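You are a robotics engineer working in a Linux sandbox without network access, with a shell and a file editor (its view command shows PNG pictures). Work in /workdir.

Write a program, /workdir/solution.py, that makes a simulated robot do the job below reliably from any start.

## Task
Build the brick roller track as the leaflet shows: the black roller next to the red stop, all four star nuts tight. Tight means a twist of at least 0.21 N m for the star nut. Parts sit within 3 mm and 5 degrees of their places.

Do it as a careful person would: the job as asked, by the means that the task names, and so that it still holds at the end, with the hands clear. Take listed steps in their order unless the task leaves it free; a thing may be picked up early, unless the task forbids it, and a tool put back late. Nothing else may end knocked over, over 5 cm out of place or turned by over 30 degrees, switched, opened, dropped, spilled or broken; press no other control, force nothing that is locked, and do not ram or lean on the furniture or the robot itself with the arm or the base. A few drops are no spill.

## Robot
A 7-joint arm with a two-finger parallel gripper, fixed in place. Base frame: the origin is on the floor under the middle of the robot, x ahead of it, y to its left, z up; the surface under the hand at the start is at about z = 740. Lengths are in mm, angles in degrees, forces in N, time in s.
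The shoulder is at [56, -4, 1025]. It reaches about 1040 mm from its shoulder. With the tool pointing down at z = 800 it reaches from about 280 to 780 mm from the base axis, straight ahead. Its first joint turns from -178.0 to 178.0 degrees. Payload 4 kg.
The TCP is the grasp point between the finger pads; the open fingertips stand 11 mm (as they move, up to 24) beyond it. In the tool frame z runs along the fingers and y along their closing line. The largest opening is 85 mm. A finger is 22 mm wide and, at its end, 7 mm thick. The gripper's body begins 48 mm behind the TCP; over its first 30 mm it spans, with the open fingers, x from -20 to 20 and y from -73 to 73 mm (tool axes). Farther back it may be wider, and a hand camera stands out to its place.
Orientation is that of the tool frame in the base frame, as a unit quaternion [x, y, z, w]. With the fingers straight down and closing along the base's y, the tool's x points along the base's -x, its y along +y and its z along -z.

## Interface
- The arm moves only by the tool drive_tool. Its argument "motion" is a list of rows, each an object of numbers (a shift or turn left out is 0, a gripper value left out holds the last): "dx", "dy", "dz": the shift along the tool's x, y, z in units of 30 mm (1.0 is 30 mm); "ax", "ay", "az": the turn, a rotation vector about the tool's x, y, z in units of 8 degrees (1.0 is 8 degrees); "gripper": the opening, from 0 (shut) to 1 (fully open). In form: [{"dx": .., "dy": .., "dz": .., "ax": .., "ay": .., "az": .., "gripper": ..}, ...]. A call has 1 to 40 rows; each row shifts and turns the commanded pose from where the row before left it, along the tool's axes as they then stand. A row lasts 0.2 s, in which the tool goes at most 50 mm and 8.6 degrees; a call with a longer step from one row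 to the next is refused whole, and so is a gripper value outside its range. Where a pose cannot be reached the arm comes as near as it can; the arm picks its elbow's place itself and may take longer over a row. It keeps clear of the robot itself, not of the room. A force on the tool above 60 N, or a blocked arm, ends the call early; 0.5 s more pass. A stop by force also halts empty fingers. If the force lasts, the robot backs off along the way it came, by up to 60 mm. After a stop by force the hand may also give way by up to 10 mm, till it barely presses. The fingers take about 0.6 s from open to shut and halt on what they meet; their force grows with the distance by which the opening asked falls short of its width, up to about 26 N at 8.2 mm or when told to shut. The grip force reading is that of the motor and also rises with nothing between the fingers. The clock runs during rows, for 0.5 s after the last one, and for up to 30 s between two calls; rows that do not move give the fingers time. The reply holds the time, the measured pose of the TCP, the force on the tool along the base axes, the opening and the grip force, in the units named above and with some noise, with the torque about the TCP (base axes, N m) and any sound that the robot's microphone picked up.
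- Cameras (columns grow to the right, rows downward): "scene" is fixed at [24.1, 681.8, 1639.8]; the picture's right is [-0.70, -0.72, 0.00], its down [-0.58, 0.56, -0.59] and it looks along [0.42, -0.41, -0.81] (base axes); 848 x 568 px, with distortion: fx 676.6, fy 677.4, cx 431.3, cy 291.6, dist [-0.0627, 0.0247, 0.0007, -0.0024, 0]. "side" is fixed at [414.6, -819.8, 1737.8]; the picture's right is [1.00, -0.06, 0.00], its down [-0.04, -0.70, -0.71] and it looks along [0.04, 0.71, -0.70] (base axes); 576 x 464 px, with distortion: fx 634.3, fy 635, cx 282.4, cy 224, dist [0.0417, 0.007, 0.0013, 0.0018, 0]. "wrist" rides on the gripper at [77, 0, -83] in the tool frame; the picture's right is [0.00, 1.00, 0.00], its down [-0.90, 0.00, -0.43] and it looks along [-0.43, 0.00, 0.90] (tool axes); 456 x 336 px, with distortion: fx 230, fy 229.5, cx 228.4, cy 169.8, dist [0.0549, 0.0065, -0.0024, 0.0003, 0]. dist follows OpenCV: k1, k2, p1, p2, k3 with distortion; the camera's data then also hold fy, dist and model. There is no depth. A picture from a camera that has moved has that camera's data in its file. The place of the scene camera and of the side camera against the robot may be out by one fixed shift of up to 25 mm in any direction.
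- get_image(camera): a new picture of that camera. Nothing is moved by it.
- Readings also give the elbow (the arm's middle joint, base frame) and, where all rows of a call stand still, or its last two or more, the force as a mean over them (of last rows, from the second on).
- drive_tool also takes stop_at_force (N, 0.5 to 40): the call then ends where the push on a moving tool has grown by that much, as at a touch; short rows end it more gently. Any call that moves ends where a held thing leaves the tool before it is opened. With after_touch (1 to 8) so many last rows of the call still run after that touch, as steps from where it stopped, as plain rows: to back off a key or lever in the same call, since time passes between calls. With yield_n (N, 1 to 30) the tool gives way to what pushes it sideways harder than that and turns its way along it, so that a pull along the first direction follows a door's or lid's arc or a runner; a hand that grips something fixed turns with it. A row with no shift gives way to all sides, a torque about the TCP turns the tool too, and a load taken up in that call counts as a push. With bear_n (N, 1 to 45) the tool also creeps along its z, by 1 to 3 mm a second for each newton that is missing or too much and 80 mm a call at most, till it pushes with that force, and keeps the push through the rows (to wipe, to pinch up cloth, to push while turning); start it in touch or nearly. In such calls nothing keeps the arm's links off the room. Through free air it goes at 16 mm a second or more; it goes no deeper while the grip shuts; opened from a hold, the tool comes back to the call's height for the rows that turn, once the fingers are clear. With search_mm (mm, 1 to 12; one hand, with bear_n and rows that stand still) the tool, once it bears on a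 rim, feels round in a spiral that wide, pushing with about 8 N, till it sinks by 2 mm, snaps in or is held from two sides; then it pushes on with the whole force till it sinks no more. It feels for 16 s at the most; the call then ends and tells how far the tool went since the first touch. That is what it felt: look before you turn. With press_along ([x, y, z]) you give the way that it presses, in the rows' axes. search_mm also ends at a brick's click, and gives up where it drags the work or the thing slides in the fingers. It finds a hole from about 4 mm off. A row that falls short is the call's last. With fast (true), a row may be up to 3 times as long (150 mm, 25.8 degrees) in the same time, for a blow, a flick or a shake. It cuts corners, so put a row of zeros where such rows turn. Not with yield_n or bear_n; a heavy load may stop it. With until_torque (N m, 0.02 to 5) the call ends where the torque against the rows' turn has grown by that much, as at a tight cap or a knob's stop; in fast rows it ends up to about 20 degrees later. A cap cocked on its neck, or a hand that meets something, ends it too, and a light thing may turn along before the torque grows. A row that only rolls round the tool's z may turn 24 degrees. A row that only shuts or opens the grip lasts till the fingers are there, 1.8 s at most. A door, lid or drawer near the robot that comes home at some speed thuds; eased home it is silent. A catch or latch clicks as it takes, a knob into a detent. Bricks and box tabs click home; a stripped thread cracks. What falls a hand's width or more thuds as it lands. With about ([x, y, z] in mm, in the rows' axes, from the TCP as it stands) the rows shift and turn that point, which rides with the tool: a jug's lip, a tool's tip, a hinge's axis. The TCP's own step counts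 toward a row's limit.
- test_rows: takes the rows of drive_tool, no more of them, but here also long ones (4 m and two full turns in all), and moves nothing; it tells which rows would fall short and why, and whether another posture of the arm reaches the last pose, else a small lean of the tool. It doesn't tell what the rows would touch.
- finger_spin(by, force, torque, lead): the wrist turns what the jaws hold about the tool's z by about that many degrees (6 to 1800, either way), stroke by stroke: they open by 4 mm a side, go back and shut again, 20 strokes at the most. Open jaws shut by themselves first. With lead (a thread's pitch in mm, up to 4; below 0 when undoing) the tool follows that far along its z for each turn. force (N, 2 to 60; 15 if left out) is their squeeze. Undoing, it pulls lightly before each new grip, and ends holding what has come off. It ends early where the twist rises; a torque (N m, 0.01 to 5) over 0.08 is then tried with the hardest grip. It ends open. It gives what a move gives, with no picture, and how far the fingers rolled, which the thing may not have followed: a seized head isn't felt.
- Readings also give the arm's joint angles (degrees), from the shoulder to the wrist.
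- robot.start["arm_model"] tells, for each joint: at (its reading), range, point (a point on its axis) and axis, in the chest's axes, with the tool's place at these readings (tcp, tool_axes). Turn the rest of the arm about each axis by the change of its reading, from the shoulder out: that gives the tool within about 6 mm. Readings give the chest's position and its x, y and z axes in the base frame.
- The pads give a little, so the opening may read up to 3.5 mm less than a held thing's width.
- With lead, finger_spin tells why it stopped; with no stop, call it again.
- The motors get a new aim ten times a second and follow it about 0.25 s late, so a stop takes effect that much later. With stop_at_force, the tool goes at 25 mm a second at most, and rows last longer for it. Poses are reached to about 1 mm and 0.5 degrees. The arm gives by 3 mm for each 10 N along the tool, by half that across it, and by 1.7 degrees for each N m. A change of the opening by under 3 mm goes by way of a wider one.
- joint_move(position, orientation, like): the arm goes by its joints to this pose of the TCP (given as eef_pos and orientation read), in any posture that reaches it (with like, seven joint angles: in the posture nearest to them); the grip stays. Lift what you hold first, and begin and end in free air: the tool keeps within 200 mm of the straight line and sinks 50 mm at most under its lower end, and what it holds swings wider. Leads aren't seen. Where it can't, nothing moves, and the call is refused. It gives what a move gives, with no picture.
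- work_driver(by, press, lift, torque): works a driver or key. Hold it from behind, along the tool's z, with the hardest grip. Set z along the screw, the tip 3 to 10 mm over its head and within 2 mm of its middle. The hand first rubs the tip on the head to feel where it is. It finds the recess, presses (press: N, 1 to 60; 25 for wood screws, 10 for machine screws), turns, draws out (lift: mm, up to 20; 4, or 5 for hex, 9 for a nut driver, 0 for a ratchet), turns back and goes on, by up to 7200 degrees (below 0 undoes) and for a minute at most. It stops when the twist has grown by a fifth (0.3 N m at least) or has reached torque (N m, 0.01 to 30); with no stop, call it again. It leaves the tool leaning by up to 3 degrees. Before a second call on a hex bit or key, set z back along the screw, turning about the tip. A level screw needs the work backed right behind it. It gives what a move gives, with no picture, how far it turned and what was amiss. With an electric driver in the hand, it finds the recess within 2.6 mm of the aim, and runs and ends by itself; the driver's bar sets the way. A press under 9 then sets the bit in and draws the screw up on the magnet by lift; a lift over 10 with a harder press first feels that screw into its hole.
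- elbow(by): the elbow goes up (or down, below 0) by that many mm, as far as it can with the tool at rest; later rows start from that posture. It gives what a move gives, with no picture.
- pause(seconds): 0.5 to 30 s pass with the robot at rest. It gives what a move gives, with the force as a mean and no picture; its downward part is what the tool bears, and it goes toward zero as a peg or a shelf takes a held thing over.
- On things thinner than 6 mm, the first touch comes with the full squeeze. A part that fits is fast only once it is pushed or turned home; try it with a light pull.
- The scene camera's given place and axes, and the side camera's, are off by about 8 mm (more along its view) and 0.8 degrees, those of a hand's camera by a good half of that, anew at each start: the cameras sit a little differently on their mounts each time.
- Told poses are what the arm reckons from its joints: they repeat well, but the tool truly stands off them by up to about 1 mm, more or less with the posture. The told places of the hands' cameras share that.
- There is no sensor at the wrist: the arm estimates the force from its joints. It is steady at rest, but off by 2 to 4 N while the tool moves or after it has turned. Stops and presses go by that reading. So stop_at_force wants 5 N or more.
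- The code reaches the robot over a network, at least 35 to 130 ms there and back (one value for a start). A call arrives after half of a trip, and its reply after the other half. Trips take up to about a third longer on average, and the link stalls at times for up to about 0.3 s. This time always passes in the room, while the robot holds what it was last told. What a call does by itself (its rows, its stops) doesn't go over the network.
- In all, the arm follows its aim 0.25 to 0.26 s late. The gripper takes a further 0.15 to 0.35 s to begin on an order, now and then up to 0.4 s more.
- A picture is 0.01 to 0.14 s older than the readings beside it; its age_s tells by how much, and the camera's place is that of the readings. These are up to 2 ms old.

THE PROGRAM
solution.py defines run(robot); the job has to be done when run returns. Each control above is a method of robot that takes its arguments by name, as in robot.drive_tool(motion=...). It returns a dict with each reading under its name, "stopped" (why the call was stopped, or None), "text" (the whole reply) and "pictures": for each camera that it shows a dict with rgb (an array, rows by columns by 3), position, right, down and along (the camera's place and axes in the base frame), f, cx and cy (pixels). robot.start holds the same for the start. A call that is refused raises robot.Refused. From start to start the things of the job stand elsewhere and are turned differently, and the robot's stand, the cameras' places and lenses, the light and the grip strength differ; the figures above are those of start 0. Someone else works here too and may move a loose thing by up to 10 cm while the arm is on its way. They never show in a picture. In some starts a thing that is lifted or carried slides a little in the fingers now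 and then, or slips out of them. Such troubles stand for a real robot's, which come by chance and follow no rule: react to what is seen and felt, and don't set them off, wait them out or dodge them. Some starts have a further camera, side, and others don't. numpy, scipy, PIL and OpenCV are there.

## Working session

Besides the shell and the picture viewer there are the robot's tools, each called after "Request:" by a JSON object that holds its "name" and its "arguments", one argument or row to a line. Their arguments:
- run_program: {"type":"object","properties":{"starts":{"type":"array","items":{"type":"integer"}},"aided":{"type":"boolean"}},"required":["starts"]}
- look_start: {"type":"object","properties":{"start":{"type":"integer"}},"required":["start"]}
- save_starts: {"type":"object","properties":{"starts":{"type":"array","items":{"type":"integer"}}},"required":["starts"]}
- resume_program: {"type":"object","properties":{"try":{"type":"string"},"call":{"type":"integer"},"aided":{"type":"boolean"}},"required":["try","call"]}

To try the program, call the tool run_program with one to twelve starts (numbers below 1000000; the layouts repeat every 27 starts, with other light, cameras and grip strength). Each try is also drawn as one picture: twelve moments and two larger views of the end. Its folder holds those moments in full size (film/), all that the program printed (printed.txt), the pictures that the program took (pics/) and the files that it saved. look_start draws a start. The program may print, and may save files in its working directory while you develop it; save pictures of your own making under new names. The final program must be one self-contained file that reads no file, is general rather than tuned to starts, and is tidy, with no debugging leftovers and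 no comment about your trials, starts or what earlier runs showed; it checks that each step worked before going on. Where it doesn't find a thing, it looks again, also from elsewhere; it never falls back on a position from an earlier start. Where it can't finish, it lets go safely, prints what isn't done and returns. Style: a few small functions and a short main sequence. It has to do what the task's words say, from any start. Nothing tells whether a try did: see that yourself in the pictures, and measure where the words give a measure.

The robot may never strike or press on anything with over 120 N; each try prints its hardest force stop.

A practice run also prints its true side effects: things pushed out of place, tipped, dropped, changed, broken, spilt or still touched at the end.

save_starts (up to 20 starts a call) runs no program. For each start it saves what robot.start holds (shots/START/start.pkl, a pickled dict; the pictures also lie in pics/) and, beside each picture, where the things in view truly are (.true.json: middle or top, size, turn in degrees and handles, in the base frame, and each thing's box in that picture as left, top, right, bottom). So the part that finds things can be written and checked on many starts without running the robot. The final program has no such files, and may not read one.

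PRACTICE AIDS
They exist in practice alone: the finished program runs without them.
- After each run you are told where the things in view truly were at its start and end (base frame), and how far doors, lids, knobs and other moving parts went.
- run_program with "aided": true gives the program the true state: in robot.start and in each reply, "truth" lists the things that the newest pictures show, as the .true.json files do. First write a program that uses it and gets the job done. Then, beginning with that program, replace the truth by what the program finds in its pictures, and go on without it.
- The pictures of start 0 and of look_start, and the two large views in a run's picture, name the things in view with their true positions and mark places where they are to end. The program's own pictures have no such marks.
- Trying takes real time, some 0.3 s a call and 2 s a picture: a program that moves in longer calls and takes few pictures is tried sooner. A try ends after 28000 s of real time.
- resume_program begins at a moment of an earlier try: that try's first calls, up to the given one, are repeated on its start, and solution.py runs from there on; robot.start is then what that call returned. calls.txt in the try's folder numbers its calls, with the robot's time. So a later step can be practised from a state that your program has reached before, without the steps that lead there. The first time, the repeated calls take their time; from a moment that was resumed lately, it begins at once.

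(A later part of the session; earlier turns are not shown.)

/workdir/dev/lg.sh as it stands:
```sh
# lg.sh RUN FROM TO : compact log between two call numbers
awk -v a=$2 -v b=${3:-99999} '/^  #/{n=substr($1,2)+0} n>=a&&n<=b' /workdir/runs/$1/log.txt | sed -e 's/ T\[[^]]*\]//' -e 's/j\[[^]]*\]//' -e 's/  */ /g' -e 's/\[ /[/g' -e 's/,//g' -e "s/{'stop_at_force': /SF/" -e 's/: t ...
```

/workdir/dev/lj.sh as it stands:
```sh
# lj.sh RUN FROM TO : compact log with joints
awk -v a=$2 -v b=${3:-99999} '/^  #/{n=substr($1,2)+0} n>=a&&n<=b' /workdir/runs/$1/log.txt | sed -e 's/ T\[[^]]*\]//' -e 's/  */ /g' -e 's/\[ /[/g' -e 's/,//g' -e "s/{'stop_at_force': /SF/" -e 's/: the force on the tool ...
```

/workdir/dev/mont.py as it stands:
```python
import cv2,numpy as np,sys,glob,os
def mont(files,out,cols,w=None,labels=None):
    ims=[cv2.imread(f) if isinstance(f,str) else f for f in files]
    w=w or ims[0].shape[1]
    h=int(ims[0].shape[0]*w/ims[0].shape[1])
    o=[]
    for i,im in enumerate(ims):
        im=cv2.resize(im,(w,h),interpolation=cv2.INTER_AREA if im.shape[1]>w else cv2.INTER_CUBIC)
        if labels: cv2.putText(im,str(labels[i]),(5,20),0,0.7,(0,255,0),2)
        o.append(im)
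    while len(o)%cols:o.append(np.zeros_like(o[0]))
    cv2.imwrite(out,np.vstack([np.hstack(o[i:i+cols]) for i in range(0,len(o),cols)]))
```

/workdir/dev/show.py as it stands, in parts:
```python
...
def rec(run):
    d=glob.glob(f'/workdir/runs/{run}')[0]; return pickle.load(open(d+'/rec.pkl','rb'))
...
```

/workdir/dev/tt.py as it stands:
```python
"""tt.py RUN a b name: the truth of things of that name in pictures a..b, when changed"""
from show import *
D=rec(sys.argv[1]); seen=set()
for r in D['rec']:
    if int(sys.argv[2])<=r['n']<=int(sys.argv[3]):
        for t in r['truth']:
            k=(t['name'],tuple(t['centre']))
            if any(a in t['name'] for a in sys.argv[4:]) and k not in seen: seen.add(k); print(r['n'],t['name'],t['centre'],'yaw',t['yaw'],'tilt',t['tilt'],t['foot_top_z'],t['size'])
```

Request:
{"name": "run_program", "arguments": {
  "starts": [17,32,14]
}}

```text
start 17: the program ran to its end; ended at 12 s after 8 calls; force stops 0; side effects: none; picture: runs/034_start17/film.png
truly, at the start (base frame, mm): track bed middle [622.0, 265.0, 791.0], turned -91.0 degrees; slotted side plate middle [543.0, 468.0, 760.0], turned 3.0 degrees; keeper bar middle [543.0, 527.0, 745.0], turned 4.0 degrees; guide rail middle [548.0, 575.0, 747.0], turned 0.0 degrees; slotted side plate middle [574.0, 7.0, 760.0], turned 0.0 degrees; keeper bar middle [541.0, -39.0, 745.0], turned 1.0 degrees; guide rail middle [606.0, -89.0, 747.0], turned -5.0 degrees; steel roller middle [455.0, 251.0, 759.0], turned -90.0 degrees; steel roller middle [455.0, 199.0, 759.0], turned -90.0 degrees; steel roller middle [455.0, 147.0, 759.0], turned -90.0 degrees; steel roller middle [455.0, 354.0, 759.0], turned -90.0 degrees; brake roller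 middle [455.0, 303.0, 759.0], turned -90.0 degrees; end stop middle [415.0, 61.0, 775.0], turned -92.0 degrees; spacer middle [429.0, 767.0, 750.0], turned 57.0 degrees; spacer middle [496.0, 89.0, 750.0], turned -178.0 degrees; spacer middle [414.0, 618.0, 750.0], turned 95.0 degrees
truly, at the end (base frame, mm): track bed middle [622.0, 265.0, 791.0], turned -91.0 degrees; slotted side plate middle [543.0, 468.0, 760.0], turned 3.0 degrees; keeper bar middle [543.0, 527.0, 745.0], turned 4.0 degrees; guide rail middle [548.0, 575.0, 747.0], turned 0.0 degrees; slotted side plate middle [574.0, 7.0, 760.0], turned 0.0 degrees; keeper bar middle [541.0, -39.0, 745.0], turned 1.0 degrees; guide rail middle [606.0, -89.0, 747.0], turned -5.0 degrees; steel roller middle [455.0, 251.0, 759.0], turned -90.0 degrees; steel roller middle [455.0, 199.0, 759.0], turned -90.0 degrees; steel roller middle [455.0, 147.0, 759.0], turned -90.0 degrees; steel roller middle [455.0, 354.0, 759.0], turned -90.0 degrees; brake roller middle [455.0, 303.0, 759.0], turned -90.0 degrees; end stop middle [415.0, 61.0, 775.0], turned -92.0 degrees; spacer middle [429.0, 767.0, 750.0], turned 57.0 degrees; spacer middle [496.0, 89.0, 750.0], turned -178.0 degrees; spacer middle [414.0, 618.0, 750.0], turned 95.0 degrees
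[-124.  -34.  -71.   87.  -36.   93. -109.] [ 441.  -51. 1132.] ok [-124.  -34.  -71.   87.  -36.   93. -109.]
[-108.  -26.  -61.   88.  -31.   88.  -93.] [ 425.  -51. 1181.] ok [-109.  -26.  -61.   88.  -31.   89.  -93.]
[-92. -18. -51.  88. -26.  84. -78.] [ 416.  -67. 1208.] ok [-93. -19. -51.  88. -27.  84. -77.]
[-75. -11. -41.  88. -21.  79. -62.] [ 423.  -91. 1208.] [ 0.42 -0.   -0.91] it found no way there; nothing moved
[-59.  -3. -31.  89. -15.  74. -47.] [ 445. -110. 1182.] ok [-58.  -3. -29.  89. -16.  74. -47.]
[-42.   5. -20.  89. -10.  69. -31.] [ 479. -116. 1135.] ok [-43.   5. -21.  89. -10.  70. -31.]
[-26.  12. -10.  90.  -5.  65. -16.] [ 515. -106. 1074.] ok [-26.  12. -10.  90.  -5.  65. -16.]
[-10.  20.   0.  90.   0.  60.   0.] [ 546.  -82. 1008.] ok [-10.  20.   0.  90.  -0.  60.   0.]
cpu 0

start 32: the program ran to its end; ended at 12 s after 8 calls; force stops 0; side effects: none; picture: runs/034_start32/film.png
truly, at the start (base frame, mm): track bed middle [624.0, 261.0, 791.0], turned -90.0 degrees; slotted side plate middle [547.0, 458.0, 760.0], turned 0.0 degrees; keeper bar middle [532.0, 531.0, 745.0], turned -1.0 degrees; guide rail middle [549.0, 577.0, 747.0], turned -2.0 degrees; slotted side plate middle [549.0, 32.0, 760.0], turned 5.0 degrees; keeper bar middle [568.0, -23.0, 745.0], turned 3.0 degrees; guide rail middle [678.0, -86.0, 747.0], turned -1.0 degrees; steel roller middle [455.0, 251.0, 759.0], turned -90.0 degrees; steel roller middle [455.0, 199.0, 759.0], turned -90.0 degrees; steel roller middle [455.0, 147.0, 759.0], turned -90.0 degrees; steel roller middle [455.0, 354.0, 759.0], turned -90.0 degrees; brake roller middle [455.0, 303.0, 759.0], turned -90.0 degrees; end stop middle [441.0, 82.0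, 775.0], turned -99.0 degrees; spacer middle [533.0, 691.0, 750.0], turned -3.0 degrees; spacer middle [561.0, -151.0, 750.0], turned 52.0 degrees; spacer middle [355.0, 439.0, 750.0], turned 73.0 degrees
truly, at the end (base frame, mm): track bed middle [624.0, 261.0, 791.0], turned -90.0 degrees; slotted side plate middle [547.0, 458.0, 760.0], turned 0.0 degrees; keeper bar middle [532.0, 531.0, 745.0], turned -1.0 degrees; guide rail middle [549.0, 577.0, 747.0], turned -2.0 degrees; slotted side plate middle [549.0, 32.0, 760.0], turned 5.0 degrees; keeper bar middle [568.0, -23.0, 745.0], turned 3.0 degrees; guide rail middle [678.0, -86.0, 747.0], turned -1.0 degrees; steel roller middle [455.0, 251.0, 759.0], turned -90.0 degrees; steel roller middle [455.0, 199.0, 759.0], turned -90.0 degrees; steel roller middle [455.0, 147.0, 759.0], turned -90.0 degrees; steel roller middle [455.0, 354.0, 759.0], turned -90.0 degrees; brake roller middle [455.0, 303.0, 759.0], turned -90.0 degrees; end stop middle [441.0, 82.0, 775.0], turned -99.0 degrees; spacer middle [533.0, 691.0, 750.0], turned -3.0 degrees; spacer middle [561.0, -151.0, 750.0], turned 52.0 degrees; spacer middle [355.0, 439.0, 750.0], turned 73.0 degrees
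[-100.  -22.  -63.   90.  -23.   93. -123.] [ 375.  -17. 1158.] ok [-100.  -22.  -63.   90.  -23.   93. -123.]
[ -86.  -16.  -54.   90.  -20.   89. -105.] [ 382.  -32. 1175.] [ 0.22  0.01 -0.98] it found no way there; nothing moved
[-72. -10. -45.  90. -16.  84. -88.] [ 397.  -48. 1179.] [ 0.28  0.05 -0.96] it found no way there; nothing moved
[-58.  -4. -36.  90. -13.  79. -70.] [ 423.  -60. 1166.] ok [-57.  -4. -35.  90. -13.  79. -70.]
[-44.   2. -27.  90. -10.  74. -53.] [ 455.  -64. 1140.] ok [-53.   3. -37.  90.  -9.  74. -54.]
[-30.   8. -18.  90.  -7.  70. -35.] [ 490.  -57. 1102.] ok [-30.   8. -19.  90.  -7.  70. -35.]
[-16.  14.  -9.  90.  -3.  65. -18.] [ 524.  -39. 1056.] ok [-16.  14. -10.  90.  -3.  65. -17.]
[-1. 20.  0. 90.  0. 60.  0.] [ 553.  -12. 1008.] ok [-2. 20. -0. 90. -0. 60.  0.]
cpu 0

start 14: the program ran to its end; ended at 13 s after 8 calls; force stops 0; side effects: none; picture: runs/034_start14/film.png
truly, at the start (base frame, mm): track bed middle [569.0, 237.0, 791.0], turned -89.0 degrees; slotted side plate middle [478.0, 474.0, 760.0], turned -5.0 degrees; keeper bar middle [505.0, 533.0, 745.0], turned -1.0 degrees; guide rail middle [503.0, 582.0, 747.0], turned -2.0 degrees; slotted side plate middle [501.0, 30.0, 760.0], turned 2.0 degrees; keeper bar middle [479.0, -17.0, 745.0], turned -2.0 degrees; guide rail middle [551.0, -75.0, 747.0], turned -5.0 degrees; steel roller middle [405.0, 251.0, 759.0], turned -90.0 degrees; steel roller middle [405.0, 199.0, 759.0], turned -90.0 degrees; steel roller middle [405.0, 147.0, 759.0], turned -90.0 degrees; steel roller middle [405.0, 354.0, 759.0], turned -90.0 degrees; brake roller middle [405.0, 303.0, 759.0], turned -90.0 degrees; end stop middle [417.0, 105.0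, 775.0], turned -90.0 degrees; spacer middle [631.0, 739.0, 750.0], turned 63.0 degrees; spacer middle [413.0, -220.0, 750.0], turned 88.0 degrees; spacer middle [753.0, 651.0, 750.0], turned 10.0 degrees
truly, at the end (base frame, mm): track bed middle [569.0, 237.0, 791.0], turned -89.0 degrees; slotted side plate middle [478.0, 474.0, 760.0], turned -5.0 degrees; keeper bar middle [505.0, 533.0, 745.0], turned -1.0 degrees; guide rail middle [503.0, 582.0, 747.0], turned -2.0 degrees; slotted side plate middle [501.0, 30.0, 760.0], turned 2.0 degrees; keeper bar middle [479.0, -17.0, 745.0], turned -2.0 degrees; guide rail middle [551.0, -75.0, 747.0], turned -5.0 degrees; steel roller middle [405.0, 251.0, 759.0], turned -90.0 degrees; steel roller middle [405.0, 199.0, 759.0], turned -90.0 degrees; steel roller middle [405.0, 147.0, 759.0], turned -90.0 degrees; steel roller middle [405.0, 354.0, 759.0], turned -90.0 degrees; brake roller middle [405.0, 303.0, 759.0], turned -90.0 degrees; end stop middle [417.0, 105.0, 775.0], turned -90.0 degrees; spacer middle [631.0, 739.0, 750.0], turned 63.0 degrees; spacer middle [413.0, -220.0, 750.0], turned 88.0 degrees; spacer middle [753.0, 651.0, 750.0], turned 10.0 degrees
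[108. -36.  70.  96.  38.  88. 118.] [ 438.  -23. 1102.] ok [108. -36.  70.  96.  38.  87. 118.]
[ 92. -28.  60.  95.  32.  84. 101.] [ 429.  -22. 1153.] ok [ 92. -28.  61.  95.  32.  83. 102.]
[ 77. -20.  50.  94.  27.  80.  84.] [ 428.   -9. 1183.] ok [ 78. -20.  51.  94.  28.  80.  83.]
[ 61. -12.  40.  94.  22.  76.  68.] [ 439.   10. 1187.] ok [ 60. -12.  40.  93.  21.  76.  68.]
[45. -4. 30. 93. 16. 72. 51.] [ 464.   23. 1166.] ok [47. -4. 31. 93. 16. 72. 51.]
[30.  4. 20. 92. 11. 68. 34.] [ 496.   25. 1124.] ok [29.  4. 19. 92. 11. 68. 34.]
[14. 12. 10. 91.  5. 64. 17.] [ 527.   13. 1068.] ok [14. 12. 10. 91.  6. 64. 17.]
[-1. 20.  0. 90.  0. 60.  0.] [ 553.  -10. 1008.] ok [-1. 20.  0. 90. -0. 60.  0.]
cpu 0
```

```bash
cd /workdir/dev; sh lg.sh 033_start18 95 175 | grep -v "fit bed\|joint_move" | cut -c1-170 | head -120; cat show.py
```

```text
 #95 1 t139 [523.2 23.5 781.3] F[-1.5 -0.2 0.8] w15.8 
 #96 5 t141 [523.2 23.7 821.1] F[-0.6 -1.0 -6.2] w15.8 
 fit plate hand q0.95 d [-0.1 0.1 -0. 0. 0.1 0. ] at [525.5 23.9 799.8] 6.4 err [0.5 -0.1 -0.2]
 fit plate hand q0.95 d [-0.1 0.1 0.1 -0. 0.4 -0. ] at [525.6 23.9 799.7] 6.4 err [0.6 -0.1 -0.3]
 #99 5 t142 [560.6 90.8 901.8] F[0.6 -1.2 -5.2] w15.8 
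DROP side plate 2 5 14 [561. 91. 902.]
 #100 4 t144 [598.6 156.9 901.9] F[-0.4 -0.4 -0.3] w25.7 
 #101 1 t146 [598.2 157.2 902.3] F[0.1 -1.3 -0.2] w0.0 
TROUBLE in travel practice drop
 #102 1 t147 [598.2 157.2 903.2] F[0.7 -0.8 -1.3] w0.0 
 #103 1 t148 [598.3 157.2 903.3] F[0.4 -0.3 -1.4] w7.9 
 #104 4 t149 [597.1 157.1 963.0] F[2.2 -0.5 -0.2] w7.9 
UNWIND
 #105 2 t150 [597.1 156.7 1051.2] F[0.5 -0.6 1.1] w7.9 
 #108 9 t157 [441.0 -177.8 1079.9] F[0.5 0.1 0.1] w85.1 
 #110 7 t159 [479.8 22.1 1079.3] F[-1.2 -0.9 -0.9] w85.1 
 #112 7 t161 [420.2 216.4 1078.7] F[0.2 -1.3 -0.2] w85.1 
 #114 7 t163 [275.8 359.5 1079.1] F[0.7 -0.5 0.3] w85.1 
 #116 7 t165 [340.6 529.6 1079.0] F[-0.3 -2.2 -1.3] w85.1 
 #118 7 t167 [491.6 416.6 1079.0] F[-1.6 -0.8 -2.0] w85.1 
 #120 8 t169 [623.6 204.5 1079.7] F[-1.6 -0.9 -2.0] w85.1 
 #122 8 t171 [659.3 -21.6 1079.4] F[0.4 0.8 -0.8] w85.1 
 #124 8 t174 [608.0 -244.5 1080.6] F[-0.5 -0.5 -1.6] w85.1 
 #127 18 t178 [559.9 240.5 941.5] F[-0.1 -0.3 -1.1] w85.1 
 #130 4 t179 [530.6 210.3 915.3] F[0.6 0.2 -2.7] w85.1 
 #133 16 t183 [490.6 268.8 964.5] F[-0.3 -0.7 -0.1] w85.1 
 #136 5 t185 [519.7 270.2 953.6] F[-1.1 -0.4 -1.2] w85.1 
 #139 17 t189 [550.7 300.5 943.5] F[0.1 0.7 -0.3] w85.1 
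 lie 1.1s side plate 4 q0.84 from [596. 60. 760.] at [596. 58.3 767.9] up [0. -0. -1.] yaw 56
 #142 26 t200 [594.3 53.8 952.2] F[1.8 0.6 0.3] w85.1 
 #145 11 t202 [573.9 30.9 938.2] F[-0.3 -0.8 -1.1] w85.1 
 #148 11 t205 [575.0 55.6 948.4] F[-1.5 -0.8 -0.9] w85.1 
 #151 11 t208 [568.3 80.6 939.0] F[-1.1 -0.7 0.0] w85.1 
 #154 11 t211 [594.3 62.3 952.1] F[-0.8 -0.7 0.0] w85.1 
 lie 1.5s side plate 5 q0.70 from [596. 58. 768.] at [594.9 58.5 768.9] up [0. -0. -1.] yaw 56
STOCK 6.0s [('rail' 545 -90 747 171) ('rail' 547 577 747 0) ('stop' 421 98 775 7) (' bar' 558 536 745 177) (' bar' 548 -25 745 0) ('ller' 455 199 759 
 plan 0.0s NONE side plate [594.86 58.49 768.88]
 plan 0.0s side plate [594.86 58.49 768.88] cost -54 tilt 35/-55 swing 0 head -124/-128 hold [-6.02 0. 22.57]
SHIFT_TO side plate [595. 58. 769.] up [0. -0. -1.] -> (array([470. -320. 890.]) array([-1. -0. -0.]))
 #157 21 t219 [589.8 51.8 875.9] F[1.0 -1.5 -1.8] w27.7 
 fit plate q0.87 d [-0.2 -0.6 0. -0. -0. 0.1] at [594.7 57.9 768.9] 55.6 err [-0.3 -0.1 -0.1]
 #159 4 t221 [589.9 51.6 820.3] F[-0.6 -0.8 -2.0] w27.7 
 fit plate q0.74 d [-0.3 0. 0. 0. 0. -0. ] at [594.4 58. 768.9] 55.6 err [-0.6 -0. -0.1]
 #161 4 t223 [589.8 51.5 791.2] F[-1.0 1.5 1.5] w27.7 SF12} 
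 fit plate q0.59 d [1.4 1.7 -0. -0. -0. 0.3] at [595.8 59.7 768.9] 55.9 err [0.8 1.7 -0.1]
 #163 1 t224 [590.0 51.5 791.5] F[-0.3 1.0 3.2] w15.8 
 #164 5 t226 [589.8 51.0 831.2] F[-0.2 0.0 -5.5] w15.8 
 fit plate hand q0.82 d [-0. -0. 0.1 -0. -0. 0. ] at [595.4 59.3 808.5] 55.5 err [0.4 1.3 -0.5]
 fit plate hand q0.80 d [-0.1 0. 0.4 0. -0.3 0. ] at [595.5 59.4 808.2] 55.5 err [0.5 1.4 -0.8]
 #167 19 t230 [485.2 -302.2 923.6] F[2.4 1.3 -0.9] w15.8 
 fit plate hand q0.80 d [-0. -0. 0.1 0. -0.1 -0. ] at [471.4 -320. 913.3] 44.8 err [0.4 -0. -1.7]
 fit plate hand q0.78 d [-0. 0. 0.3 -0. -0.8 -0. ] at [471.3 -320.2 913.3] -111.5 err [0.3 -0.2 -1.7]
 #169 3 t232 [483.8 -302.6 910.2] F[2.5 0.6 0.2] w15.8 
 #170 6 t233 [483.9 -303.2 898.8] F[0.0 -0.6 -2.3] w15.8 SF10} 
 #171 1 t234 [483.8 -303.3 898.8] F[0.2 -0.3 -3.1] w15.8 
 #172 1 t235 [483.8 -303.6 898.9] F[0.1 0.8 -0.3] w23.8 
 #173 7 t237 [483.7 -302.9 1099.2] F[0.7 1.7 -1.5] w23.8 
 plan 0.0s side plate [470.04 -321.08 890. ] cost -49 tilt -45/45 swing 0 head -308/-90 hold [-13.33 -0. 15.98]
UNWIND
 #174 1 t238 [483.7 -302.9 1098.8] F[0.7 1.5 -1.8] w23.8 
"""show.py RUN n1 n2 ... : montage of the pictures of these calls with the fits drawn; prints truth"""
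from data import *
from mont import mont
import sys,glob
KN={k.name:k for k in KINDS+(BED,)}
def rec(run):
    d=glob.glob(f'/workdir/runs/{run}')[0]; return pickle.load(open(d+'/rec.pkl','rb'))
def view(D,n):
    r=[r for r in D['rec'] if r['n']>=n][0]; return r,View(D['camera'],r['pic'],r['hand'],min(85,r['width']))
def mkbench(bp,top,room):
    if len(room)==5: room=[room[1],room[0],box((room[0].pose[0,3]-75,0,1500),(50,3000,880))]+room[2:]
    b=Bench(Thing(BED,bp),top,room[:3]); b.rack=room[3:]; return b
def state(D,n):
    n=max(k for k in D['states'] if k<=n); cam,bp,top,room,loose,seated=pickle.loads(D['states'][n])
    b=mkbench(bp,top,room); b.loose=[Thing(KN[a],p,k) for a,p,k in loose]; b.seated=[Thing(KN[a],p,k) for a,p,k in seated]
    return b
def views(D,a,b): return [View(D['camera'],r['pic'],r['hand'],min(85,r['width'])) for r in D['rec'] if a<=r['n']<=b]
if __name__=='__main__':
    D=rec(sys.argv[1]); ims=[]; ns=[int(a) for a in sys.argv[2:] if a.isdigit()]
    for n in ns:
        r,v=view(D,n); ims.append(draw(v,[Thing(KN[f[0]],f[1]) for f in r.get('fits',[]) if 'raw' not in sys.argv]))
        if 'truth' in sys.argv:
            for t in r['truth']: print(n,t['name'],t['centre'],t['yaw'],t['tilt'],t['foot_top_z'])
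    mont(ims,'/workdir/dev/a.png',2 if len(ims)<5 else 3,700 if len(ims)<5 else 520,ns)
```

```bash
cd /workdir/dev; sh lg.sh 033_start18 173 200 | grep -v "fit bed" | cut -c1-170 | head -40; sh lj.sh 033_start18 172 186; python3 tt.py 033_start18 160 220 "slotted side plate" | head -30
```

```text
 #173 7 t237 [483.7 -302.9 1099.2] F[0.7 1.7 -1.5] w23.8 
 plan 0.0s side plate [470.04 -321.08 890. ] cost -49 tilt -45/45 swing 0 head -308/-90 hold [-13.33 -0. 15.98]
UNWIND
 #174 1 t238 [483.7 -302.9 1098.8] F[0.7 1.5 -1.8] w23.8 
 #175 joint_move t240 [274.1 -265.2 1107.9] F[0.3 1.4 -2.4] w23.8 
 #176 joint_move t242 [371.2 -235.4 1048.9] F[-1.4 -0.3 -1.4] w23.8 
 #177 joint_move t244 [464.1 -171.5 1013.0] F[-1.7 -1.3 -2.2] w23.8 
 #178 joint_move t247 [545.5 -84.1 1008.1] F[-1.5 -0.2 -4.5] w23.8 
 #180 29 t253 [457.3 -336.6 977.0] F[-0.1 1.3 -4.4] w52.8 
 fit plate q0.66 d [1.7 3.4 0. -0. -0. 1.2] at [471.7 -317.7 890. ] 53.2 err [2.7 4.3 0. ]
 #182 4 t255 [458.7 -334.5 921.4] F[1.3 0.6 -3.1] w52.8 
 fit plate q0.66 d [-0.4 -0.3 0. 0. 0. -0.5] at [471.4 -318. 890. ] 52.8 err [2.4 4. 0. ]
 #184 4 t257 [459.5 -334.9 892.3] F[-1.9 0.1 -0.7] w52.8 SF12} 
 fit plate q0.58 d [0.4 0.4 0. -0. 0. -0.3] at [471.8 -317.6 890. ] 52.5 err [2.8 4.4 0. ]
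TROUBLE in look_closely the side plate is not where it was seen
TROUBLE in pick the side plate is not where it was seen
TROUBLE in fetch the side plate is not where it was seen
 #186 1 t258 [459.5 -335.0 892.5] F[-1.5 0.0 -1.0] w52.8 
 #187 1 t259 [460.0 -335.4 892.7] F[-1.5 -0.4 -0.8] w60.7 
 #188 4 t260 [460.1 -334.8 953.2] F[-1.5 -0.1 -1.6] w60.7 
UNWIND
 #189 3 t262 [460.7 -335.0 1051.3] F[-0.9 0.5 -1.6] w60.7 
 #190 joint_move t263 [437.3 -301.4 1226.4] F[-1.5 1.1 -2.2] w60.7 
 #191 joint_move t266 [485.3 -239.2 1092.4] F[-2.3 0.5 -1.0] w60.7 
 #192 joint_move t268 [523.7 -167.7 1008.1] F[-3.2 -1.8 0.4] w60.7 
 #193 5 t269 [466.8 -101.4 1079.8] F[-2.3 -0.1 -0.9] w85.1 
 #195 7 t271 [466.6 101.6 1078.7] F[-3.4 -0.3 -0.5] w85.1 
 #197 7 t273 [370.7 280.9 1078.5] F[-3.7 0.7 -0.6] w85.1 
 #199 7 t275 [202.2 394.0 1077.7] F[-3.9 -1.7 0.5] w85.1 
 #172 1 t235 [483.8 -303.6 898.9] F[0.1 0.8 -0.3] w23.8 j[12 61 45 75 14 74 67] 
 #173 7 t237 [483.7 -302.9 1099.2] F[0.7 1.7 -1.5] w23.8 j[11 47 49 61 21 93 82] 
 plan 0.0s side plate [470.04 -321.08 890. ] cost -49 tilt -45/45 swing 0 head -308/-90 hold [-13.33 -0. 15.98]
UNWIND
 #174 1 t238 [483.7 -302.9 1098.8] F[0.7 1.5 -1.8] w23.8 j[11 47 49 61 21 93 82] 
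 #175 joint_move t240 [274.1 -265.2 1107.9] F[0.3 1.4 -2.4] w23.8 j[10 20 48 90 22 93 81] 
 #176 joint_move t242 [371.2 -235.4 1048.9] F[-1.4 -0.3 -1.4] w23.8 j[3 20 31 90 14 82 54] 
 #177 joint_move t244 [464.1 -171.5 1013.0] F[-1.7 -1.3 -2.2] w23.8 j[-3 20 17 90 7 71 27] 
 #178 joint_move t247 [545.5 -84.1 1008.1] F[-1.5 -0.2 -4.5] w23.8 j[-9 20 1 90 -1 60 1] 
 #180 29 t253 [457.3 -336.6 977.0] F[-0.1 1.3 -4.4] w52.8 j[-54 44 18 73 -49 94 -49] 
 fit plate q0.66 d [1.7 3.4 0. -0. -0. 1.2] at [471.7 -317.7 890. ] 53.2 err [2.7 4.3 0. ]
 #182 4 t255 [458.7 -334.5 921.4] F[1.3 0.6 -3.1] w52.8 j[-54 48 17 75 -50 90 -44] 
 fit plate q0.66 d [-0.4 -0.3 0. 0. 0. -0.5] at [471.4 -318. 890. ] 52.8 err [2.4 4. 0. ]
 #184 4 t257 [459.5 -334.9 892.3] F[-1.9 0.1 -0.7] w52.8 j[-54 50 17 77 -50 87 -42] SF12} 
 fit plate q0.58 d [0.4 0.4 0. -0. 0. -0.3] at [471.8 -317.6 890. ] 52.5 err [2.8 4.4 0. ]
TROUBLE in look_closely the side plate is not where it was seen
TROUBLE in pick the side plate is not where it was seen
TROUBLE in fetch the side plate is not where it was seen
 #186 1 t258 [459.5 -335.0 892.5] F[-1.5 0.0 -1.0] w52.8 j[-54 50 17 77 -50 87 -42] 
160 slotted side plate [539.0, 270.0, 768.0] yaw 90.0 tilt 0 [748.0, 788.0] [300.0, 16.0, 40.0]
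160 slotted side plate [595.0, 58.0, 769.0] yaw 55.0 tilt 179 [748.0, 790.0] [300.0, 16.0, 40.0]
165 slotted side plate [595.0, 58.0, 809.0] yaw 55.0 tilt 180 [788.0, 830.0] [300.0, 16.0, 40.0]
168 slotted side plate [471.0, -320.0, 915.0] yaw 34.0 tilt 90 [765.0, 1065.0] [300.0, 16.0, 40.0]
181 slotted side plate [469.0, -322.0, 890.0] yaw -128.0 tilt 90 [740.0, 1040.0] [300.0, 16.0, 40.0]
```

```bash
cd /workdir/dev; python3 show.py 033_start18 181 183 185 168
```

```text
(no output)
```

View /workdir/dev/a.png

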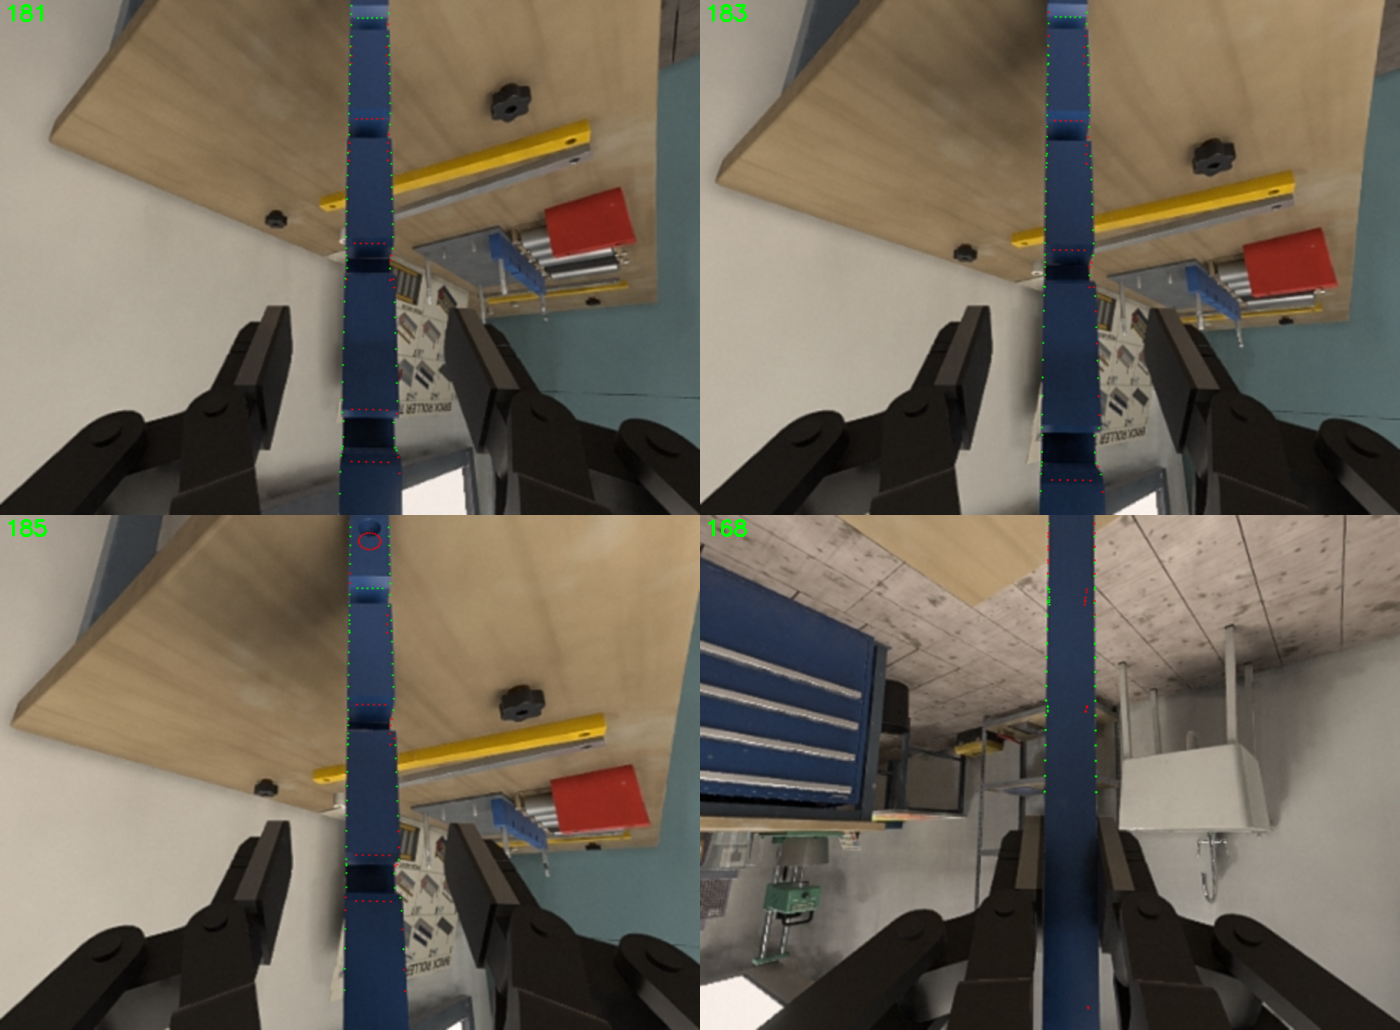

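```bash
cd /workdir/dev; sh lg.sh 033_start22 518 600 | grep -v "joint_move" | cut -c1-170 | tail -22;  sh lg.sh 033_start24 495 600 | grep -v "joint_move" | cut -c1-170 | tail -14; python3 show.py 033_start22 540 542 552 555 561 564 raw
```

```text
 ~~~~~~~^^^^^^^^^^^^^^^^^^^^^^^^^^^^^
 File "/workdir/dev/harness.py" line 35 in g
 try: r=f(*a**k)
 ~^^^^^^^^
 File "/workdir/dev/prog.py" line 506 in fit_lie
 agreement thing.pose = best_of([thing.pose] + [raised(lying(kind up at yaw) lift)
 ~~~~~~~^^^^^^^^^^^^^^^^^^^^^^^^^^^^^^^^^^^^^^^^^^^^^^^^^^^^^^^
 for up yaw in product(kind.ups yaws)])
 ^^^^^^^^^^^^^^^^^^^^^^^^^^^^^^^^^^^^^^^^
 File "/workdir/dev/prog.py" line 500 in best_of
 tries.append((fit(views tried slack (10 6 4 3 2) others) - handicap tried.pose))
 ~~~^^^^^^^^^^^^^^^^^^^^^^^^^^^^^^^^^^^^^^^^^^^^^^^
 File "/workdir/dev/harness.py" line 35 in g
 try: r=f(*a**k)
 ~^^^^^^^^
 File "/workdir/dev/prog.py" line 452 in fit
 edges = np.vstack([edges_found(view thing group reach) for view group in zip(views groups)])
 return _nx.concatenate(arrs 0 dtype=dtype casting=casting)
 ~~~~~~~~~~~~~~~^^^^^^^^^^^^^^^^^^^^^^^^^^^^^^^^^^^^^^^
ValueError: need at least one array to concatenate

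 ^^^^^^^^^^^^^^^^^^^^^^^^^^^^^^^^^^^^^^^^
 File "/workdir/dev/prog.py" line 500 in best_of
 tries.append((fit(views tried slack (10 6 4 3 2) others) - handicap tried.pose))
 ~~~^^^^^^^^^^^^^^^^^^^^^^^^^^^^^^^^^^^^^^^^^^^^^^^
 File "/workdir/dev/harness.py" line 35 in g
 try: r=f(*a**k)
 ~^^^^^^^^
 File "/workdir/dev/prog.py" line 452 in fit
 edges = np.vstack([edges_found(view thing group reach) for view group in zip(views groups)])
 return _nx.concatenate(arrs 0 dtype=dtype casting=casting)
 ~~~~~~~~~~~~~~~^^^^^^^^^^^^^^^^^^^^^^^^^^^^^^^^^^^^^^^
ValueError: need at least one array to concatenate
```

View /workdir/dev/a.png

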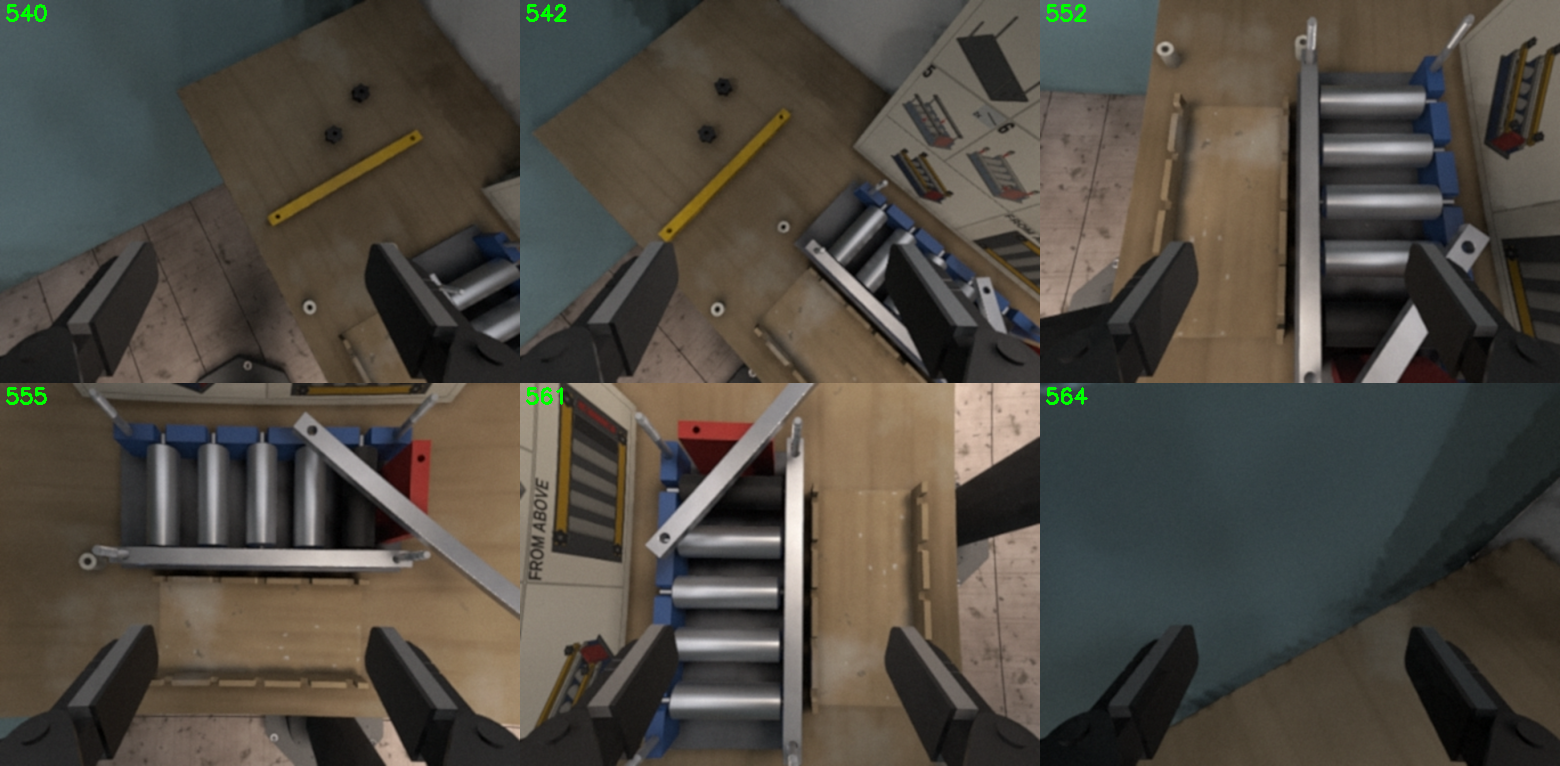

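```bash
cd /workdir/dev; grep -n "STEP\|lie \|DROP" ../runs/033_start25/log.txt | sed -n '/STEP 503/,$p' | cut -c1-150 | head -30; python3 - <<'E'
from show import *
D=rec('033_start25')
for r in D['rec']:
    if 530<r['n']<560:
        for t in r['truth']:
            if 'roller' in t['name'] and t['centre'][1]>340 and t['centre'][0]>500: T=t
print(T)
print([r['n'] for r in D['rec'] if 505<r['n']<590])
D=rec('033_start21')
print([r['n'] for r in D['rec'] if 335<r['n']<400])
E
```

```text
446:STEP 503 roller 4
457:DROP roller 4 5 8 [510. 317. 890.]
484:    lie 0.1s roller 4 q0.43 from [464. -40. 756.] at [465.7 -34.8 749. ] up [ 0.   -1.    0.02] yaw 0
485:    lie 0.1s roller 4 q0.36 from [548. 396. 756.] at [555.9 402.6 737.2] up [0.2  0.01 0.98] yaw -7
486:    lie 0.1s roller 4 q0.49 from [582. 520. 756.] at [583.8 526.4 747.6] up [ 0.   -0.77  0.64] yaw 0
487:    lie 0.1s roller 4 q0.49 from [390. 522. 756.] at [386.6 526.8 745.1] up [ 0.01 -0.84  0.55] yaw -1
488:    lie 0.1s roller 4 q0.40 from [656. -40. 756.] at [660.6 -41.7 752.2] up [-0.   -0.81  0.59] yaw -0
489:    lie 0.1s roller 4 q0.50 from [532. -40. 756.] at [529.6 -40.  750. ] up [0.   0.82 0.57] yaw -0
490:    lie 0.1s roller 4 q0.55 from [476. 520. 756.] at [470.6 525.9 745.2] up [0.   0.76 0.65] yaw -0
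491:    lie 0.1s roller 4 q0.27 from [582. 364. 756.] at [584.7 353.  755.5] up [0. 0. 1.] yaw 88
492:    lie 0.1s roller 4 q0.60 from [550. 142. 756.] at [550.4 139.7 755.7] up [0. 0. 1.] yaw 0
496:    lie 0.1s roller 3 q0.56 from [550. 140. 756.] at [550.  135.5 753. ] up [-0.1 -0.   1. ] yaw -4
497:    lie 0.1s roller 4 q0.25 from [516. 364. 756.] at [511.9 354.6 755.7] up [0. 0. 1.] yaw 91
498:    lie 0.1s roller 4 q0.83 from [410. 156. 796.] at [405.2 148.6 764.6] up [ 0.13 -0.04  0.99] yaw 3
499:    lie 0.1s roller 4 q0.22 from [780. 766. 796.] at [799.  762.7 795.7] up [0. 0. 1.] yaw 144
500:    lie 0.1s roller 4 q0.18 from [658. 852. 796.] at [648.2 855.7 795.7] up [0. 0. 1.] yaw 150
501:    lie 0.1s roller 4 q0.59 from [386. 520. 796.] at [385.3 525.8 749.4] up [0.02 0.74 0.68] yaw -0
502:    lie 0.1s roller 4 q0.26 from [514. 182. 796.] at [512.1 184.8 795.4] up [0. 0. 1.] yaw 89
503:    lie 0.1s roller 4 q0.45 from [ 310. -186.  796.] at [ 306.3 -182.   795.7] up [0. 0. 1.] yaw 93
504:    lie 0.1s roller 4 q0.26 from [542. 372. 796.] at [545.8 385.5 769.8] up [-0.05 -0.18  0.98] yaw 1
505:    lie 0.1s roller 4 q0.21 from [512. 340. 796.] at [512.8 335.2 795.7] up [0. 0. 1.] yaw 89
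506:    lie 0.1s roller 4 q0.39 from [424. 168. 836.] at [427.6 167.9 835.9] up [0. 0. 1.] yaw -1
507:    lie 0.1s roller 4 q0.00 from [744. 736. 836.] at [758.7 735.6 835.7] up [0. 0. 1.] yaw 147
508:    lie 0.1s roller 4 q0.15 from [620. 824. 836.] at [616.9 826.2 835.7] up [0. 0. 1.] yaw 138
509:    lie 0.1s roller 4 q0.42 from [ 328. -184.  836.] at [ 324.6 -190.9  835.7] up [0. 0. 1.] yaw 92
510:    lie 0.1s roller 4 q0.25 from [546. 168. 836.] at [543.7 170.  835.4] up [0. 0. 1.] yaw -1
511:    lie 0.1s roller 4 q0.13 from [528. 356. 836.] at [533.8 362.6 817.1] up [-0.08  0.8  -0.59] yaw 177
512:    lie 0.1s roller 4 q0.52 from [ 506. -350.  836.] at [ 508.3 -349.7  835.7] up [0. 0. 1.] yaw -180
513:    lie 0.1s roller 4 q0.26 from [388. 536. 836.] at [388.2 537.6 835.7] up [0. 0. 1.] yaw -0
514:    lie 0.1s roller 4 q0.22 from [750. 698. 836.] at [753.2 702.1 835.7] up [0. 0. 1.] yaw 90
{'name': 'steel roller', 'centre': [544.0, 362.0, 783.0], 'size': [32.0, 134.0, 32.0], 'yaw': 58.0, 'tilt': 138, 'foot_top_z': [735.0, 831.0]}
[506, 508, 510, 513, 525, 527, 529, 531, 533, 535, 537, 539, 541, 544, 547, 550, 553, 556, 559, 562, 565, 568, 570, 572, 575, 578, 581]
[346, 348, 350, 352, 354, 356, 358, 360, 362, 365, 368, 371, 374, 377, 380, 383, 386, 389, 392, 395, 398]
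```

```bash
cd /workdir/dev; python3 show.py 033_start25 544 547 550 553 556 537 raw; cp a.png b.png; python3 show.py 033_start21 365 368 371 374 377 358 raw
```

```text
(no output)
```

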